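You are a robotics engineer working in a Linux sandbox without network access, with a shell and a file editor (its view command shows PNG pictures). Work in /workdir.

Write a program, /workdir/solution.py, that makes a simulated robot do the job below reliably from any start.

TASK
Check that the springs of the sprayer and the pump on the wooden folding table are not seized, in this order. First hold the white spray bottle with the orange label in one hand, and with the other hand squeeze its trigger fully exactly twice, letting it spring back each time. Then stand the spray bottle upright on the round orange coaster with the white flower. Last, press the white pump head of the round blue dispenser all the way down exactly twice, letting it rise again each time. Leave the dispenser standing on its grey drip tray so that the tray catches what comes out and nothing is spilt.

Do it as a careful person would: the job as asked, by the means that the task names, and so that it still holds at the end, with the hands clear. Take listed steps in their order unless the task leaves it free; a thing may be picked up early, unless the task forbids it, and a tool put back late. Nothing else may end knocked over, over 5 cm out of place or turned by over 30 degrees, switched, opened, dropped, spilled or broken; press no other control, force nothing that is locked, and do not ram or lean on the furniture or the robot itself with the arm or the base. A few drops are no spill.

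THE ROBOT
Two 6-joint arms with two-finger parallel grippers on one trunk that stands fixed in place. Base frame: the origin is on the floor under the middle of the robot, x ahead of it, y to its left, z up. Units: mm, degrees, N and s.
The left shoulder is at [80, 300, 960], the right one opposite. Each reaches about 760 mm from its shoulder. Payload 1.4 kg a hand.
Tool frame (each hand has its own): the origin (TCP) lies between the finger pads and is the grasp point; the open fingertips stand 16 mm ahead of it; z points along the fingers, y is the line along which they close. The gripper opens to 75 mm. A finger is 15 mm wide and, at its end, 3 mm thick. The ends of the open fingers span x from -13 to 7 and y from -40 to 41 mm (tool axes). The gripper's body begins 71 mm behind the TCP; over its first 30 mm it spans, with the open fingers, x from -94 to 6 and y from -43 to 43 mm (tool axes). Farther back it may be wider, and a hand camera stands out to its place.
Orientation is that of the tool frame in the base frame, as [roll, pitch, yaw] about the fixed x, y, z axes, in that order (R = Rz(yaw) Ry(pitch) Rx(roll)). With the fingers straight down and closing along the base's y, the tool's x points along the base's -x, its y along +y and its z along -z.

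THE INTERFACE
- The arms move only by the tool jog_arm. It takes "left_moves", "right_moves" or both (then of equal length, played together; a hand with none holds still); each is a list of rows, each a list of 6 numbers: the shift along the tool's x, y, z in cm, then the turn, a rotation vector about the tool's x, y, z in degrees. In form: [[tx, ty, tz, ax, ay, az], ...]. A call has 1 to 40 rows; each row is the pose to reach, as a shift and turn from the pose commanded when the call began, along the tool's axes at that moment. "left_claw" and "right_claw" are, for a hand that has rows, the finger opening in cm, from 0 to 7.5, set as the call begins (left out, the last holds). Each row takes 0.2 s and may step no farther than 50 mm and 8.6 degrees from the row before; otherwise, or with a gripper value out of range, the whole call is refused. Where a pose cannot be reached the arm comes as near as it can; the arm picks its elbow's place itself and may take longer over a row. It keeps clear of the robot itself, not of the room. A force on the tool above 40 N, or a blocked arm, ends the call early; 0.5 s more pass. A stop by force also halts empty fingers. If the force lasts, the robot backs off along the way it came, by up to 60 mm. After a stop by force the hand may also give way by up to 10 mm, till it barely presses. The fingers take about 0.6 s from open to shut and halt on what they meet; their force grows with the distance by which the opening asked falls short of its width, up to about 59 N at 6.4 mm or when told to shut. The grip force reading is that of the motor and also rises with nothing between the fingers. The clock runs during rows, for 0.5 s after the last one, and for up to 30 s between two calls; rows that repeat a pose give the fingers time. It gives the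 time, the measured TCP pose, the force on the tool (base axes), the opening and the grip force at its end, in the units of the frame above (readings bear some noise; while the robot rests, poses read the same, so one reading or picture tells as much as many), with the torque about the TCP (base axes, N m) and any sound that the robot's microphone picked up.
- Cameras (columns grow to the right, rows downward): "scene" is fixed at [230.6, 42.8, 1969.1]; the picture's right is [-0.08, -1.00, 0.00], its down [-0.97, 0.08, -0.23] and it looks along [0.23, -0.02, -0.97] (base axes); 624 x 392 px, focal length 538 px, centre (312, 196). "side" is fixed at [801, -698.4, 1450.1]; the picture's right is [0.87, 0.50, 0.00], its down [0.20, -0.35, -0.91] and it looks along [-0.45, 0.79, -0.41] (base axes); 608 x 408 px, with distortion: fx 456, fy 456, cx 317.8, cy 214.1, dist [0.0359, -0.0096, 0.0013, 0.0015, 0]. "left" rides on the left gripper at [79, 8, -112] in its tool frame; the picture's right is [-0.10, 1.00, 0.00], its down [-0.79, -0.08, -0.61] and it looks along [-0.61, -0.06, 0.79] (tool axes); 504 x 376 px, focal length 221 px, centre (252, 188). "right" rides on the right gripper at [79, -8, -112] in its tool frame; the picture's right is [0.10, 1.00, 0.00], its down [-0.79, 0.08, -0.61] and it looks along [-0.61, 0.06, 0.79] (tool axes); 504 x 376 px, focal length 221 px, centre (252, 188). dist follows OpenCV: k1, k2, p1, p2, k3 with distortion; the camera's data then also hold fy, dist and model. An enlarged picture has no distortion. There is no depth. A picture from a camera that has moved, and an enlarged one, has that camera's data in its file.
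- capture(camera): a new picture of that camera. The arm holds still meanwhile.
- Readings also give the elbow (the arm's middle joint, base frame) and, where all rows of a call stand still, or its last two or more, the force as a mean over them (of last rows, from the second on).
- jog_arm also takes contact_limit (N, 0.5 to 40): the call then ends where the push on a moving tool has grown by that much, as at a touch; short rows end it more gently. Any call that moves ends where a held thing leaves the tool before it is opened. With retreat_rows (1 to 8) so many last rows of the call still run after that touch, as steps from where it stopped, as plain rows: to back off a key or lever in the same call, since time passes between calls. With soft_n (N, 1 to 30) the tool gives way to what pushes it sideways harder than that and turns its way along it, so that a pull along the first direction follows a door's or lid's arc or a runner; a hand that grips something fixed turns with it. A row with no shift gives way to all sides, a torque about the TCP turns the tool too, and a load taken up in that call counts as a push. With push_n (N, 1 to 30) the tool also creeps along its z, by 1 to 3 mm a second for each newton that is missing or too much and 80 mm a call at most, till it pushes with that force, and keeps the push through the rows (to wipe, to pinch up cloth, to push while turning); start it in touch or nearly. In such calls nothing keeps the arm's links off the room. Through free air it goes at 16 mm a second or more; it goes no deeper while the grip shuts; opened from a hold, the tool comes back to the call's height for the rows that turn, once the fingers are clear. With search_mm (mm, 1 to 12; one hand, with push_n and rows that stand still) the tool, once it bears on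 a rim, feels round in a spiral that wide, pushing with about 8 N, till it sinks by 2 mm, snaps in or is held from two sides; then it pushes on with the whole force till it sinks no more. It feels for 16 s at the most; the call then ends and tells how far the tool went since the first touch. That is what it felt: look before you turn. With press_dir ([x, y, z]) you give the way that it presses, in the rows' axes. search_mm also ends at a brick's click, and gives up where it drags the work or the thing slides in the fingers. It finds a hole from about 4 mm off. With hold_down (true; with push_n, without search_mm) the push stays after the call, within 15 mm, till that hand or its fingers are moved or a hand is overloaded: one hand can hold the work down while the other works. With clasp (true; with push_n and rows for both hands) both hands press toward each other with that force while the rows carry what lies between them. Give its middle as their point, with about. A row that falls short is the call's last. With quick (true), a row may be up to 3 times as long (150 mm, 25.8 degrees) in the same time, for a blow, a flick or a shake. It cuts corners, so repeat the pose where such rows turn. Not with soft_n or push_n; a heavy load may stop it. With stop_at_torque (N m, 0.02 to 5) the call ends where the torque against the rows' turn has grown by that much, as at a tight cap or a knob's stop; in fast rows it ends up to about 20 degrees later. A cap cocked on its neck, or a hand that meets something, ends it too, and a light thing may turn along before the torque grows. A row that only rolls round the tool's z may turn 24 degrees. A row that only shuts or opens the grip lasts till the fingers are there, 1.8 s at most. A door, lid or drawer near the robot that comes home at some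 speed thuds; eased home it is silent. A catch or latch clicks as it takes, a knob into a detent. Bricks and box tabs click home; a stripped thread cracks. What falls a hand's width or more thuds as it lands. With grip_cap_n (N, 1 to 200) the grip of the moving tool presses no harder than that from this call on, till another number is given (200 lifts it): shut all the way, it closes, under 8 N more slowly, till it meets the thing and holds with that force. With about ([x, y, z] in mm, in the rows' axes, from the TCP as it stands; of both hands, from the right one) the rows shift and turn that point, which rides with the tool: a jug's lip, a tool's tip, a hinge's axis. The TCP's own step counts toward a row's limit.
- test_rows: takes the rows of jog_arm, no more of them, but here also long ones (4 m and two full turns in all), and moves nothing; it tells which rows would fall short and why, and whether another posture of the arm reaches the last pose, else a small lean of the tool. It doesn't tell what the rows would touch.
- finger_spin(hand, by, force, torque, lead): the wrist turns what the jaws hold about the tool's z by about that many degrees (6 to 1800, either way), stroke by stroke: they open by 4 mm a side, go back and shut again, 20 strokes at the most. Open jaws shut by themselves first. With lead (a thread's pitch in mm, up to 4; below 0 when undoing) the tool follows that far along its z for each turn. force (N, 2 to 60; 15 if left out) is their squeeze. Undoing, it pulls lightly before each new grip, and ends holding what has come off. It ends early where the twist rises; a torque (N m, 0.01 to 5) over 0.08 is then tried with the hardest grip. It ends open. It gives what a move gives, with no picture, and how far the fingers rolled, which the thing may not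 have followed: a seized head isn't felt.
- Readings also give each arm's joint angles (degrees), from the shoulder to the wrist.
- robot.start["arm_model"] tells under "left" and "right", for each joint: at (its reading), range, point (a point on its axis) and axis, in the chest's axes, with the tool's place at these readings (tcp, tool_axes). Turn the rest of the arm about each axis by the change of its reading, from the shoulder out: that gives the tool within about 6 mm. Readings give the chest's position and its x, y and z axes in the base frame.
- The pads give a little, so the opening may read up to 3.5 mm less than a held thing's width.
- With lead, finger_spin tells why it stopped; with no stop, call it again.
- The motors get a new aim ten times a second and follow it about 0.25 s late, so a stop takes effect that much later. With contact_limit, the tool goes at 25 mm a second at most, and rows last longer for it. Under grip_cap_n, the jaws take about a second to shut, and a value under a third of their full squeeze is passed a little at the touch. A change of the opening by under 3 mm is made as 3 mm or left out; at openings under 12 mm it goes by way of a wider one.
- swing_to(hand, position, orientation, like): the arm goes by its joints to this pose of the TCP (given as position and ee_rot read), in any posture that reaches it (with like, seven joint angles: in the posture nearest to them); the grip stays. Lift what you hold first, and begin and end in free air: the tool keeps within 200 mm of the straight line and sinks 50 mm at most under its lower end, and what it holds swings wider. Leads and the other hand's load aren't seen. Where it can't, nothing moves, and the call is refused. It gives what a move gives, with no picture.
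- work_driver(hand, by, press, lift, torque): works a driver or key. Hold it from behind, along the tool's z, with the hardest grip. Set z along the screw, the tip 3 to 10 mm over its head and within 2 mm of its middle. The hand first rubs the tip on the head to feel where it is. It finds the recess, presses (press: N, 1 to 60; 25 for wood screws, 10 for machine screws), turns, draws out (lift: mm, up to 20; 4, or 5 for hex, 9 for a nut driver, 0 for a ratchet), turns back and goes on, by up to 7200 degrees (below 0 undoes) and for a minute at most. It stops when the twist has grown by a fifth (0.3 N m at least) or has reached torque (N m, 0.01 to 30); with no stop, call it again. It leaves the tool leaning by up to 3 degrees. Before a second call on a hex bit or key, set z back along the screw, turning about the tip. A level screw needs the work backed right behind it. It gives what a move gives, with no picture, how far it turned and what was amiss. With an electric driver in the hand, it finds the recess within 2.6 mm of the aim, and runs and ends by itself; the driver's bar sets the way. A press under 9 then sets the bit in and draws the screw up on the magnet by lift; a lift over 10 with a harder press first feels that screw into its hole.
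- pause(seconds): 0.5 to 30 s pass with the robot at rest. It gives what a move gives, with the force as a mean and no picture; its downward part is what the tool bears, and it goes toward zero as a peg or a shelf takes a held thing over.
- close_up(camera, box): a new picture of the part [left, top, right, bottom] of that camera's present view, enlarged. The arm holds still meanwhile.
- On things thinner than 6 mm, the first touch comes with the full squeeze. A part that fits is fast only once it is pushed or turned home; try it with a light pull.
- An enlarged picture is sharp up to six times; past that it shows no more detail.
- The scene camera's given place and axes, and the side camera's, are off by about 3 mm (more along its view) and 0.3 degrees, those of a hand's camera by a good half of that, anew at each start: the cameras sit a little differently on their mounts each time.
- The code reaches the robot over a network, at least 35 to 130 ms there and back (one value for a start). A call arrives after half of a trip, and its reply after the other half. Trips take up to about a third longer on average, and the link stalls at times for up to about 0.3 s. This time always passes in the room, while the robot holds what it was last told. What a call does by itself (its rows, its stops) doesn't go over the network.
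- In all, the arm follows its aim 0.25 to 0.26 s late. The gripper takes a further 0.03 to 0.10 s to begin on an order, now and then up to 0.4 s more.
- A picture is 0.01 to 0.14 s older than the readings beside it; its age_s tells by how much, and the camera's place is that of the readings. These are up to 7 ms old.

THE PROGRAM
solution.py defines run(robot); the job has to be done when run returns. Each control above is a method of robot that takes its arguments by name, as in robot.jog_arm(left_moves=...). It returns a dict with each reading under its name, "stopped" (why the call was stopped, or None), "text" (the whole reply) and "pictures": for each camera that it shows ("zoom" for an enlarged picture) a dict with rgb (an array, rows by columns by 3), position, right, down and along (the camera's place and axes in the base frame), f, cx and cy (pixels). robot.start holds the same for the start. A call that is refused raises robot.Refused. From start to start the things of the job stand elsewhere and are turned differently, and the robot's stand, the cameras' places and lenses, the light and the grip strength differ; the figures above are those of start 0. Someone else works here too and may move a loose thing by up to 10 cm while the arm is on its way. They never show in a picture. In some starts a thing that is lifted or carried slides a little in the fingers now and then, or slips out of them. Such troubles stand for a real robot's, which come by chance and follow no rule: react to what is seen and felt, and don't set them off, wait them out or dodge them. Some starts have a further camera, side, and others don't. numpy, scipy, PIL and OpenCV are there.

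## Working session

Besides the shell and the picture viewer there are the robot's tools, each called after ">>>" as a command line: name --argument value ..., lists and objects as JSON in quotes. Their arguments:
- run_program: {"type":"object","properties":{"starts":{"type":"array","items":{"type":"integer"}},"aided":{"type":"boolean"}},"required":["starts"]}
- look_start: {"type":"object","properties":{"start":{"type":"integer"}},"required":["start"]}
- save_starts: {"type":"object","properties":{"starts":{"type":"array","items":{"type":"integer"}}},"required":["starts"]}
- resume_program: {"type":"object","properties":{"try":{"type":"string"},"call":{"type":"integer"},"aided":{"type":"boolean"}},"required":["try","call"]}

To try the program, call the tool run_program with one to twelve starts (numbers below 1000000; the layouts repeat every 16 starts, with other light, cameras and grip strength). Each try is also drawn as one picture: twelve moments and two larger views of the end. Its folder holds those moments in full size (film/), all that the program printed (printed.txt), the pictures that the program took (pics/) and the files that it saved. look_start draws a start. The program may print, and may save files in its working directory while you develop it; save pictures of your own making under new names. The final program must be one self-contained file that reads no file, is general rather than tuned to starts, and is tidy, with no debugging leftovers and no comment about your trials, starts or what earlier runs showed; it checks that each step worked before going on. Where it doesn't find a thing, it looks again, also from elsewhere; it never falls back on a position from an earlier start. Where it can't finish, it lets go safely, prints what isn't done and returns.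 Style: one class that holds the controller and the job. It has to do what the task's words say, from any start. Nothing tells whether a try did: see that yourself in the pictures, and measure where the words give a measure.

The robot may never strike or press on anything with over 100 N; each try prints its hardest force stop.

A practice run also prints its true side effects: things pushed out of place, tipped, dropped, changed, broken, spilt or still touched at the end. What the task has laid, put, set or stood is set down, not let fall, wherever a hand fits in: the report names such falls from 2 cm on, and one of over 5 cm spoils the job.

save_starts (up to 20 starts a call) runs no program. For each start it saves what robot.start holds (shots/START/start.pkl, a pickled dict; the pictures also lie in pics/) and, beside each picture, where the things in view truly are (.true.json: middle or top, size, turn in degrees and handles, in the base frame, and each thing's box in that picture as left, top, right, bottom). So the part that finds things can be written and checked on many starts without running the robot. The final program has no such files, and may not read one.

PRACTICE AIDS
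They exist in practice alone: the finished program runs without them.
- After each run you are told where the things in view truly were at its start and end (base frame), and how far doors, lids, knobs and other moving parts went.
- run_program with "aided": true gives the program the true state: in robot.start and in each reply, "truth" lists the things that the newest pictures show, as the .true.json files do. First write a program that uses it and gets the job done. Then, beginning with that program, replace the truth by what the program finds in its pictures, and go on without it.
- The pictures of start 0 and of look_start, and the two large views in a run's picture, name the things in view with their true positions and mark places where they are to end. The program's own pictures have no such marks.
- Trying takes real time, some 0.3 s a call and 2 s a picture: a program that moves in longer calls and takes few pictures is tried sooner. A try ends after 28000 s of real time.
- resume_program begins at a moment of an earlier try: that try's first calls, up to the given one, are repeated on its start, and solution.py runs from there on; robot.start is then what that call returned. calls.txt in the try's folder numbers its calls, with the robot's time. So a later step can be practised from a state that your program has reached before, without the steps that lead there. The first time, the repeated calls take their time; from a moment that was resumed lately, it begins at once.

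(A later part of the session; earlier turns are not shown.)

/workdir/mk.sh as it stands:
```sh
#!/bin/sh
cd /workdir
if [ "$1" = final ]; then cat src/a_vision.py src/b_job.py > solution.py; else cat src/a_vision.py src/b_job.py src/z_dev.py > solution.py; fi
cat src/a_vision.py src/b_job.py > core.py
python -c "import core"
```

```bash
cd /workdir && cp z_dev_plain.py src/z_dev.py && cp -r src src_run036 && sed -i '/self\.note(/d' src/b_job.py && ./mk.sh final && python -m pyflakes solution.py; awk 'length>120{print FILENAME": "FNR": "length}' solution.py; wc solution.py; sed -n '/# -* seeing/,$p' solution.py
```

```text
 1213  7189 61805 solution.py
    # ------------------------------------------------------------ seeing

    def picture(self, camera, points=None):
        """A new picture; with points, enlarged to show them."""
        if points is None:
            return developed(self.robot.capture(camera=camera)["pictures"][camera], self.gains[camera])
        whole = self.cameras[camera]
        pixels, depth = project(whole, points)
        size, margin = np.array(whole["rgb"].shape[1::-1]), 45 * whole["f"] / depth.mean()
        half = size * np.clip(((np.ptp(pixels, axis=0) / 2 + margin) / size).max(), 1 / 12, 0.5)
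        middle = np.clip((pixels.min(0) + pixels.max(0)) / 2, half, size - half)
        box = np.rint(np.r_[middle - half, middle + half]).astype(int).tolist()
        return developed(self.robot.close_up(camera=camera, box=box)["pictures"]["zoom"], self.gains[camera])

    def grippers(self):
        return [(gripper_model(self.width(hand)), self.pose(hand)) for hand in HOME]

    def corrected(self, hand, picture, covers=()):
        """A hand camera's picture with the place where that camera truly is."""
        change = chain(self.pose(hand), invert(self.reading(hand)))
        axes = {key: change[1] @ picture[key] for key in ("right", "down", "along")}
        return dict(picture, position=placed(change, picture["position"]),
                    covers=[*self.grippers(), *covers], **axes)

    def look(self, camera, points=None):
        """A picture from any camera; a fixed one enlarges the points."""
        if camera in HOME:
            return self.corrected(camera, self.picture(camera))
        picture = self.picture(camera, points)
        return dict(picture, position=picture["position"] + self.shifts[camera], covers=self.grippers())

    def measure(self, name, guess, camera):
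        """A thing's pose from a close look, or None if it isn't near the guess."""
        picture = self.look(camera, placed(guess, np.vstack([part for _, part in THINGS[name]["parts"]])))
        picture["covers"] += [(THINGS[other], pose) for other, pose in self.things.items()
                              if other not in (name, "coaster")]
        for turns, shifts in LEEWAY[name]:
            pose, met, _ = fit(picture, THINGS[name], guess, freedom(turns, shifts), True)
            if met > LEAST_FIT[name][camera in HOME]:
                return pose
        return None

    def locate(self, name, cameras):
        """Looks for a thing where it was last, then all over the table; None if it isn't seen."""
        grid = np.stack(np.meshgrid(np.arange(340, 810, 7.0), np.arange(-600, 450, 7.0), TABLE), -1).reshape(-1, 3)
        turns = [turn(angle * UP) for angle in range(0, 360, 360 if name == "coaster" else 15)]
        for everywhere in (False, True) if name in self.things else (True,):
            for camera in cameras:
                guesses = search(self.look(camera), THINGS[name], grid, turns) if everywhere else [self.things[name]]
                for guess in guesses[:2]:
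                    pose = self.measure(name, guess, camera)
                    if pose is not None:
                        return pose
        return None

    def align_cameras(self):
        """Shifts the side camera so that it sees the bottle where the scene camera does."""
        poses = [self.locate("bottle", [camera]) for camera in self.fixed]
        if len(poses) == 2 and all(poses) and gap(*poses)[0] < 45:
            self.shifts["side"] = poses[0][0] - poses[1][0]

    def find(self, name):
        """Finds a thing while the hands are at home, if need be with the arms aside and with their cameras."""
        pose = self.locate(name, self.fixed)
        if pose is None:
            for hand in HOME:
                self.travel(hand, LOOKOUT[hand])
                if name != "bottle":
                    with suppress(RuntimeError):
                        self.sight(hand, BOTTLE, self.things["bottle"], wide=True)
            pose = self.locate(name, self.fixed) or self.locate(name, HOME)
            for hand in HOME:
                self.travel(hand, HOME[hand])
        if pose is None:
            raise RuntimeError(f"the {name} is not to be seen")
        self.things[name] = pose

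    def confirm(self, name):
        """Makes sure that a thing has not gone elsewhere."""
        pose = self.locate(name, self.fixed)
        if pose is not None and gap(self.things[name], pose)[0] > 14:
            self.things[name] = pose
            raise RuntimeError(f"the {name} has been moved")

    def sight(self, hand, shape, pose, wide=False, picture=None, covers=()):
        """Learns where the hand truly is from how its camera sees a thing at a known pose."""
        picture, before = picture or self.picture(hand), self.error[hand]
        for scale in (1.0, 0.3) if wide else (0.3,):
            sigma = scale * np.r_[np.full(6, 2.0), np.full(3, 7.0)]
            tool, slopes = self.forward(hand, self.joints[hand] + self.error[hand][:6])
            slopes[3:] += np.radians(np.cross(slopes[:3].T, pose[0] - tool[0])).T
            ways = -np.c_[slopes, np.eye(6)[:, 3:]] * sigma
            fits = [fit(self.corrected(hand, picture, covers), shape, pose, ways, far) for far in (False, True)]
            _, met, gone = max(fits, key=lambda found: found[1])
            self.error[hand] = self.error[hand] + sigma * gone
        if met < 0.5:
            self.error[hand] = before
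            raise RuntimeError(f"the {hand} hand does not see what it is going to")
        return self.corrected(hand, picture)

    def enter(self, hand, shape, pose, lane):
        """Goes from the middle of a lane to its end, and tries again if the hand misses that."""
        for _ in range(3):
            self.creep(hand, lane[1], lane[2])
            if gap(self.pose(hand), lane[2])[0] < 5:
                return
            self.creep(hand, lane[2], lane[1])
            self.sight(hand, shape, pose)
        raise RuntimeError(f"the {hand} hand does not get to its place")

    def withdraw(self, hand):
        """Backs an empty hand straight away from what it is at, and takes it home."""
        start = self.pose(hand)
        if self.room(hand, [start], self.things, -7) < 25:
            self.move(hand, shifted(start, 4 * UP - 95 * level(self.heading(hand))), speed=15, force=0)
        self.travel(hand, HOME[hand])

    # ------------------------------------------------------------ the bottle

    def held(self):
        return chain(self.pose("right"), self.load)

    def upright(self, place, heading):
        """The held bottle's pose, upright at a place, when the hand has this heading."""
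        return place, turn((heading - self.heading("right") + heading_of(self.held()[1][:, 0])) * UP)

    def carry(self, pose, within=None, speed=20.0, force=None):
        self.move("right", chain(pose, invert(self.load)), within, speed, force)

    def has_slipped(self):
        """Whether the fingers are empty, or the arm has sprung up as it does without the bottle's weight."""
        return self.width("right") < 20 or self.pose("right")[0][2] > TABLE + self.grip[0][2] + 80

    def look_in_hand(self):
        """Sees how the bottle now sits in the right hand, where it may have slid down."""
        picture, fits = self.picture("right"), []
        for slide, pitch in ((0, 1.5), (10, 4), (26, 4), (42, 4), (60, 4)):
            guess = shifted(chain(self.pose("right"), invert(self.grip)), -slide * UP)
            ways = freedom((2.5, pitch, 2.5), (5, 2.5, 5), guess, self.pose("right"))
            pose, met, _ = fit(self.corrected("right", picture), BOTTLE, guess, ways, True)
            fits.append((met - (0.04 if slide else 0), pose))
            if met > 0.72:
                break
        met, pose = max(fits, key=lambda found: found[0])
        if met < 0.5 or self.has_slipped():
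            raise RuntimeError("the bottle is not in the right hand as it was")
        self.things["bottle"], self.load = pose, chain(invert(self.pose("right")), pose)
        if invert(self.load)[0][2] > 78:
            raise RuntimeError("the bottle has slid far down in the fingers")
        return picture

    def lift(self):
        """Brings the bottle upright to the height at which it travels."""
        pose = self.upright(np.r_[self.held()[0][:2], TABLE + CARRY], self.heading("right"))
        self.carry(pose, force=max(7, self.borne("right")))
        if self.held()[0][2] < pose[0][2] - 5:
            self.carry(pose)

    def bring(self, goal):
        """Carries the bottle in short stretches; if it has slid down, which eases the arm, lifts it again."""
        start = self.held()
        count = int(gap(start, goal)[0] / 45) + 1
        for part in np.arange(1, count + 1) / count:
            place, rotation = between(start, goal, part)
            self.carry((np.r_[place[:2], goal[0][2]], rotation))
            if self.held()[0][2] > goal[0][2] + 11:
                self.look_in_hand()
                self.lift()

    def grasp(self, lane, opening, low, high):
        """Takes the bottle at the end of a lane, where it is between low and high thick, and lifts it."""
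        pose, self.opening = self.things["bottle"], opening
        self.fingers("right", opening)
        self.travel("right", lane[0])
        self.confirm("bottle")
        self.sight("right", BOTTLE, pose, wide=True)
        self.move("right", lane[1], speed=15)
        self.sight("right", BOTTLE, pose)
        self.enter("right", BOTTLE, pose, lane)
        if not low < self.fingers("right", 0, grip_cap_n=50) < high:
            raise RuntimeError("the right hand missed the bottle")
        self.grip = chain(invert(pose), self.pose("right"))
        self.load = invert(self.grip)
        self.lift()

    def set_down(self, pose):
        """Lowers the bottle, hands its weight over and lets go."""
        self.carry(pose, speed=8)
        weight = self.borne("right")
        for part in (0.65, 0.3, 0):
            self.carry((np.r_[pose[0][:2], self.held()[0][2]], pose[1]), force=part * weight)
        self.things["bottle"] = np.r_[self.held()[0][:2], pose[0][2]], pose[1]
        self.let_go()

    def let_go(self):
        """Opens the right hand; if it has ridden up the bottle, lowers it, lest the trigger hook on its palm."""
        self.load = None
        self.fingers("right", self.opening)
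        grip = chain(self.things["bottle"], self.grip)
        if self.pose("right")[0][2] > grip[0][2] + 8:
            self.creep("right", self.pose("right"), grip)

    def park(self):
        """Stands the bottle down where it is, but never half on the coaster."""
        place, coaster = np.r_[self.held()[0][:2], TABLE], self.things["coaster"][0]
        if self.borne("right") < 6:  # the table bears part of it, so it has slid down
            self.load = chain(invert(self.pose("right")), (place, self.held()[1]))
        if np.linalg.norm(place - coaster) < 90:
            self.lift()
            place = coaster + 5 * UP
            self.carry(self.upright(place + CARRY * UP, self.heading("right")))
        self.set_down(self.upright(place, self.heading("right")))

    def turn_bottle(self, lane):
        """Takes the bottle by its neck and stands it so that its body can be gripped."""
        pose, heading = self.things["bottle"], heading_of(lane[0][1][:, 2])
        self.grasp(lane, 5.0, 20, 38)
        goals = [(abs(angle) + 6 * rank, place, angle)
                 for rank, place in enumerate(self.places()) for angle in range(-90, 91, 10)]
        for _, place, angle in sorted(goals, key=lambda goal: goal[0]):
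            goal = place, turn((angle + heading_of(pose[1][:, 0])) * UP)
            if self.can_lift(self.neck_lane(goal, heading + angle), 9, 20) and self.body_lane(goal, 13, 35):
                self.carry(shifted(goal, CARRY * UP))
                self.set_down(goal)
                return
        raise RuntimeError("there is no place to turn the bottle in")

    def present_bottle(self):
        """Holds the bottle where the left hand can get at its trigger; gives that hand's heading."""
        for place in self.places():
            for heading in (55, 45, 65, 35, 75, 25):
                pose = self.upright(place + CARRY * UP, heading)
                if (self.room("right", [chain(pose, invert(self.load))], margin=8) > 25
                        and self.room("left", self.trigger_lane(pose, heading - 90), margin=10) > 35):
                    self.bring(pose)
                    self.look_in_hand()
                    if gap(self.held(), pose)[0] > 7:
                        self.carry(pose, 7)
                    return heading - 90
        raise RuntimeError("there is no place where both hands reach the bottle")

    def trigger_pull(self, pose):
        """By how many degrees the left camera sees the trigger pulled."""
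        picture = self.sight("left", BOTTLE_BODY, pose)
        picture["covers"].append((BOTTLE_BODY, pose))
        pivot = chain(pose, (TRIGGER_PIVOT, np.eye(3)))
        halfway = chain(pivot, chain((np.zeros(3), turn([0, -10, 0])), (-TRIGGER_PIVOT, np.eye(3))))
        return 10 - 10 * fit(picture, TRIGGER, halfway, freedom((0, 10, 0), (0, 0, 0), halfway, pivot), True)[2][0]

    def squeeze(self, pose):
        """Pinches the trigger against the collar, with the hand following it halfway, and lets it go."""
        follow = 5 * pose[1][:, 0]
        width = self.fingers("left", 0, follow, grip_cap_n=42)
        self.fingers("left", OPEN, -follow)
        if not 36 < width < 56:
            raise RuntimeError("the trigger was not pulled all the way")
        self.squeezes += 1

    def reach_round(self, heading, start, goal):
        """Creeps in unless that pushes the right hand; tells whether trigger and collar are between the fingers."""
        rest = self.reading("right")
        for part in np.linspace(0, 1, 6)[1:]:
            self.glide("left", between(start, goal, part), 5, None)
            if gap(self.reading("right"), rest)[0] > 3:
                return False
        try:
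            self.sight("left", BOTTLE_BODY, self.held())
        except RuntimeError:
            return False
        off = placed(invert(self.trigger_lane(self.held(), heading)[-1]), self.pose("left")[0])
        return (abs(off) < (9, 6, 7)).all()

    def work_trigger(self):
        heading = self.present_bottle()
        self.look_in_hand()
        if self.knuckle() > 192:
            raise RuntimeError("the right hand holds the bottle too high up")
        lane = self.trigger_lane(self.held(), heading)
        self.fingers("left", OPEN)
        self.travel("left", lane[0])
        self.sight("left", BOTTLE, self.held(), wide=True)
        self.move("left", lane[1], speed=15)
        self.sight("left", BOTTLE, self.held())
        self.creep("left", lane[1], lane[2])
        heights = [0, 4, 7, -3, 2, 5]
        while heights:
            self.look_in_hand()
            pose = self.held()
            lane = self.trigger_lane(pose, heading, heights[0])
            if self.trigger_pull(pose) > 6:
                raise RuntimeError("the trigger has not sprung back")
            if self.squeezes == 2:
                self.move("left", lane[0], speed=15)
                self.travel("left", HOME["left"])
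                return
            if self.knuckle() > 194:
                break
            self.move("left", lane[2], 2, speed=5)
            if self.reach_round(heading, lane[2], lane[3]):
                self.squeeze(pose)
                self.creep("left", lane[3], lane[2])
            else:
                heights.pop(0)
                self.move("left", lane[2], speed=5, force=0)
        raise RuntimeError("the left fingers do not get round the trigger")

    def see_coaster(self):
        """Where the coaster is now; if the arm hides it, looks again with the hand turned about the bottle."""
        pose, aside = self.locate("coaster", self.fixed), self.upright(self.held()[0], 0)
        if pose is None and self.room("right", [self.pose("right"), chain(aside, invert(self.load))], margin=6) > 15:
            self.bring(aside)
            pose = self.locate("coaster", self.fixed)
        self.things["coaster"] = pose or self.things["coaster"]
        return self.things["coaster"]

    def stand_bottle(self):
        """Brings the bottle over the coaster, following that if it has gone elsewhere, and sets it down."""
        self.lift()
        coaster = self.see_coaster()
        for _ in range(3):
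            goal = self.upright(coaster[0] + 5 * UP, heading_of(coaster[0] - self.arms["right"]["points"][0]))
            self.bring(shifted(goal, CARRY * UP))
            picture = self.look_in_hand()
            try:
                self.confirm("coaster")
            except RuntimeError:
                coaster = self.things["coaster"]
                continue
            with suppress(RuntimeError):  # seen at so flat an angle, the felt may only glare
                self.sight("right", COASTER, coaster, False, picture, [(BOTTLE, self.held()), (BOTTLE, goal)])
            self.carry(shifted(goal, 12 * UP), 5)
            self.set_down(goal)
            return

    def on_coaster(self):
        return "coaster" in self.things and gap(self.things["bottle"], self.things["coaster"])[0] < 20

    def work_bottle(self):
        pose = self.things["bottle"]
        heading = min((wrap(heading_of(pose[1][:, 1]) + side) for side in (0, 180)), key=lambda a: abs(a - 20))
        lane, neck = self.body_lane(pose, 7, 20), self.neck_lane(pose, heading)
        if lane is None and self.can_lift(neck, 2, 10):
            self.turn_bottle(neck)
            return
        lane = lane or self.body_lane(pose, 0.5, 3)
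        if lane is None:
            raise RuntimeError("the bottle cannot be reached")
        self.grasp(lane, OPEN, 48, 64)
        self.look_in_hand()
        if self.squeezes < 2:
            self.work_trigger()
        self.stand_bottle()

    # ------------------------------------------------------------ the pump

    def slide_dispenser(self, pose):
        """Nudges the dispenser a little harder each time, till it has slid far enough or leaves the line of the rims.

        Where no camera can watch it, the hand's own advance tells how far it has gone."""
        camera, seen = next(((name, found) for name in self.fixed
                             for found in [self.measure("dispenser", pose, name)] if found), (None, None))
        first, command, tips = seen, self.command["left"], []
        lead = self.give("left", self.joints["left"], -pose[1][:, 0])
        self.eased = True
        self.jog("left", np.linspace(command, command + 2 * lead, 4)[1:])
        for force in np.arange(4, 11, 0.25):
            self.jog("left", command + np.outer((force, force - 2), lead))
            tips.append(self.reading("left")[0])
            seen = seen and self.measure("dispenser", seen, camera)
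            gone = placed(invert(first), seen[0])[:2] if seen else ((tips[-1] - tips[0]) @ pose[1][:, 0], 0)
            if (np.abs(gone) > (7.5, 0.4)).any():
                break
        self.jog("left", np.linspace(self.command["left"], command, 6)[1:])

    def ease_back(self):
        """The spout ends above the tray's rim: slides the dispenser a little back so that it is over the tray."""
        pose = self.things["dispenser"]
        lane = self.foot_lane(pose)
        if lane is None:
            self.eased = True
            return
        self.error["left"] = np.r_[self.error["left"][:6], 0, 0, 0]
        self.fingers("left", 0)
        self.travel("left", lane[0])
        self.confirm("dispenser")
        self.sight("left", DISPENSER_ON_TRAY, pose, wide=True)
        self.move("left", lane[1], speed=15)
        self.sight("left", DISPENSER_ON_TRAY, pose)
        self.enter("left", DISPENSER_ON_TRAY, pose, lane)
        self.creep("left", lane[2], shifted(lane[2], -8 * pose[1][:, 0]))
        self.slide_dispenser(pose)
        self.creep("left", shifted(lane[2], 3 * UP), lane[1])
        self.move("left", lane[0])

    def head_is_up(self, pose):
        picture = self.sight("left", DISPENSER, pose)
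        up, down = (fit(picture, PUMP_HEAD, shifted(pose, -depth * UP), freedom((0, 0, 1.5), (1, 1, 1)))[1]
                    for depth in (0, PUMP_STROKE))
        return up > min(0.6, down)

    def pump_depth(self, pose):
        """How far below the top of the risen head the left camera sees the fingertips."""
        unloaded = self.error["left"]
        self.sight("left", DISPENSER_BODY, pose, wide=True)
        height = placed(self.pose("left"), FINGERTIP)[2]
        self.error["left"] = unloaded
        return pose[0][2] + PUMP_TOP - height

    def press(self, pose, above):
        """Presses the head down, sees that it is at the bottom and lets it rise."""
        bottom = shifted(above, -36 * UP)
        most = min(26, self.strength(self.joints["left"]))
        self.relax("left")
        self.move("left", shifted(above, -13 * UP), speed=4, force=0)
        self.presses += 1
        try:
            self.move("left", bottom, speed=30, force=-min(19.5, most))
            depth = self.pump_depth(pose)
            if depth < PUMP_STROKE - 2:
                self.move("left", bottom, force=-most)
                depth = self.pump_depth(pose)
        finally:
            self.move("left", shifted(above, 5 * UP), force=0)
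        if not PUMP_STROKE - 6 < depth < PUMP_STROKE + 10:
            self.presses -= 1
            raise RuntimeError("the pump head has not gone all the way down")

    def work_pump(self):
        pose = self.things["dispenser"]
        self.error["left"] = np.r_[self.error["left"][:6], 0, 0, 0]
        lane = self.pump_lane(pose)
        self.fingers("left", 0)
        self.travel("left", lane[0])
        self.confirm("dispenser")
        self.sight("left", DISPENSER, pose, wide=True)
        while True:
            self.move("left", lane[1], speed=15)
            if not self.head_is_up(pose):
                raise RuntimeError("the pump head has not risen")
            if self.presses == 2:
                break
            self.enter("left", DISPENSER, pose, lane)
            self.press(pose, lane[2])
        self.move("left", lane[0])

    # ------------------------------------------------------------ the whole job

    def clear_hands(self):
        """Stands down what is still held and takes both hands home."""
        if self.load is not None and self.has_slipped():
            self.things["bottle"] = self.upright(np.r_[self.pose("right")[0][:2], TABLE], self.heading("right"))
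            self.load = None
        for hand in HOME:
            if hand == "right" and self.load is not None:
                self.park()
            if gap(self.pose(hand), HOME[hand])[0] > 40:
                if hand == "right" and self.width(hand) < 10 * self.opening - 5:
                    self.fingers(hand, self.opening)
                self.withdraw(hand)

    def undone(self):
        parts = {"squeezing the trigger twice": self.squeezes == 2,
                 "standing the bottle on the coaster": self.stood,
                 "pressing the pump twice": self.presses == 2}
        return [part for part, done in parts.items() if not done]

    def work(self):
        """Looks at the table with the hands clear and does the next step; tells whether there was one."""
        self.clear_hands()
        self.stood = False
        self.find("bottle")
        if self.on_coaster():  # the bottle may hide it
            self.things["coaster"] = self.locate("coaster", self.fixed) or self.things["coaster"]
        else:
            self.find("coaster")
        self.stood = self.on_coaster()
        self.find("dispenser")
        if self.squeezes < 2 or not self.stood:
            self.work_bottle()
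        elif not self.eased:
            self.ease_back()
        elif self.presses < 2:
            self.work_pump()
        else:
            return False
        return True

    def run(self):
        troubles = RuntimeError, self.robot.Refused
        for hand in HOME:
            with suppress(*troubles):
                self.move(hand, shifted(self.pose(hand), (-10, 0, 110)), speed=40)
                self.move(hand, HOME[hand], speed=45)
        with suppress(*troubles):
            self.align_cameras()
        for _ in range(STEPS):
            try:
                if not self.work():
                    print("The job is done.")
                    return
            except troubles as trouble:
                print(f"Trying again: {trouble}.")
        with suppress(*troubles):
            self.clear_hands()
        print("Not done:", ", ".join(self.undone()) or "the last check")


def run(robot):
    Job(robot).run()
python3.13: No module named pyflakes
```

```bash
cd /workdir && ./mk.sh final && wc -l solution.py && python3 -c "import ast;ast.parse(open('solution.py').read())" && grep -n "truth\|open(" solution.py | head
```

```text
1213 solution.py
```

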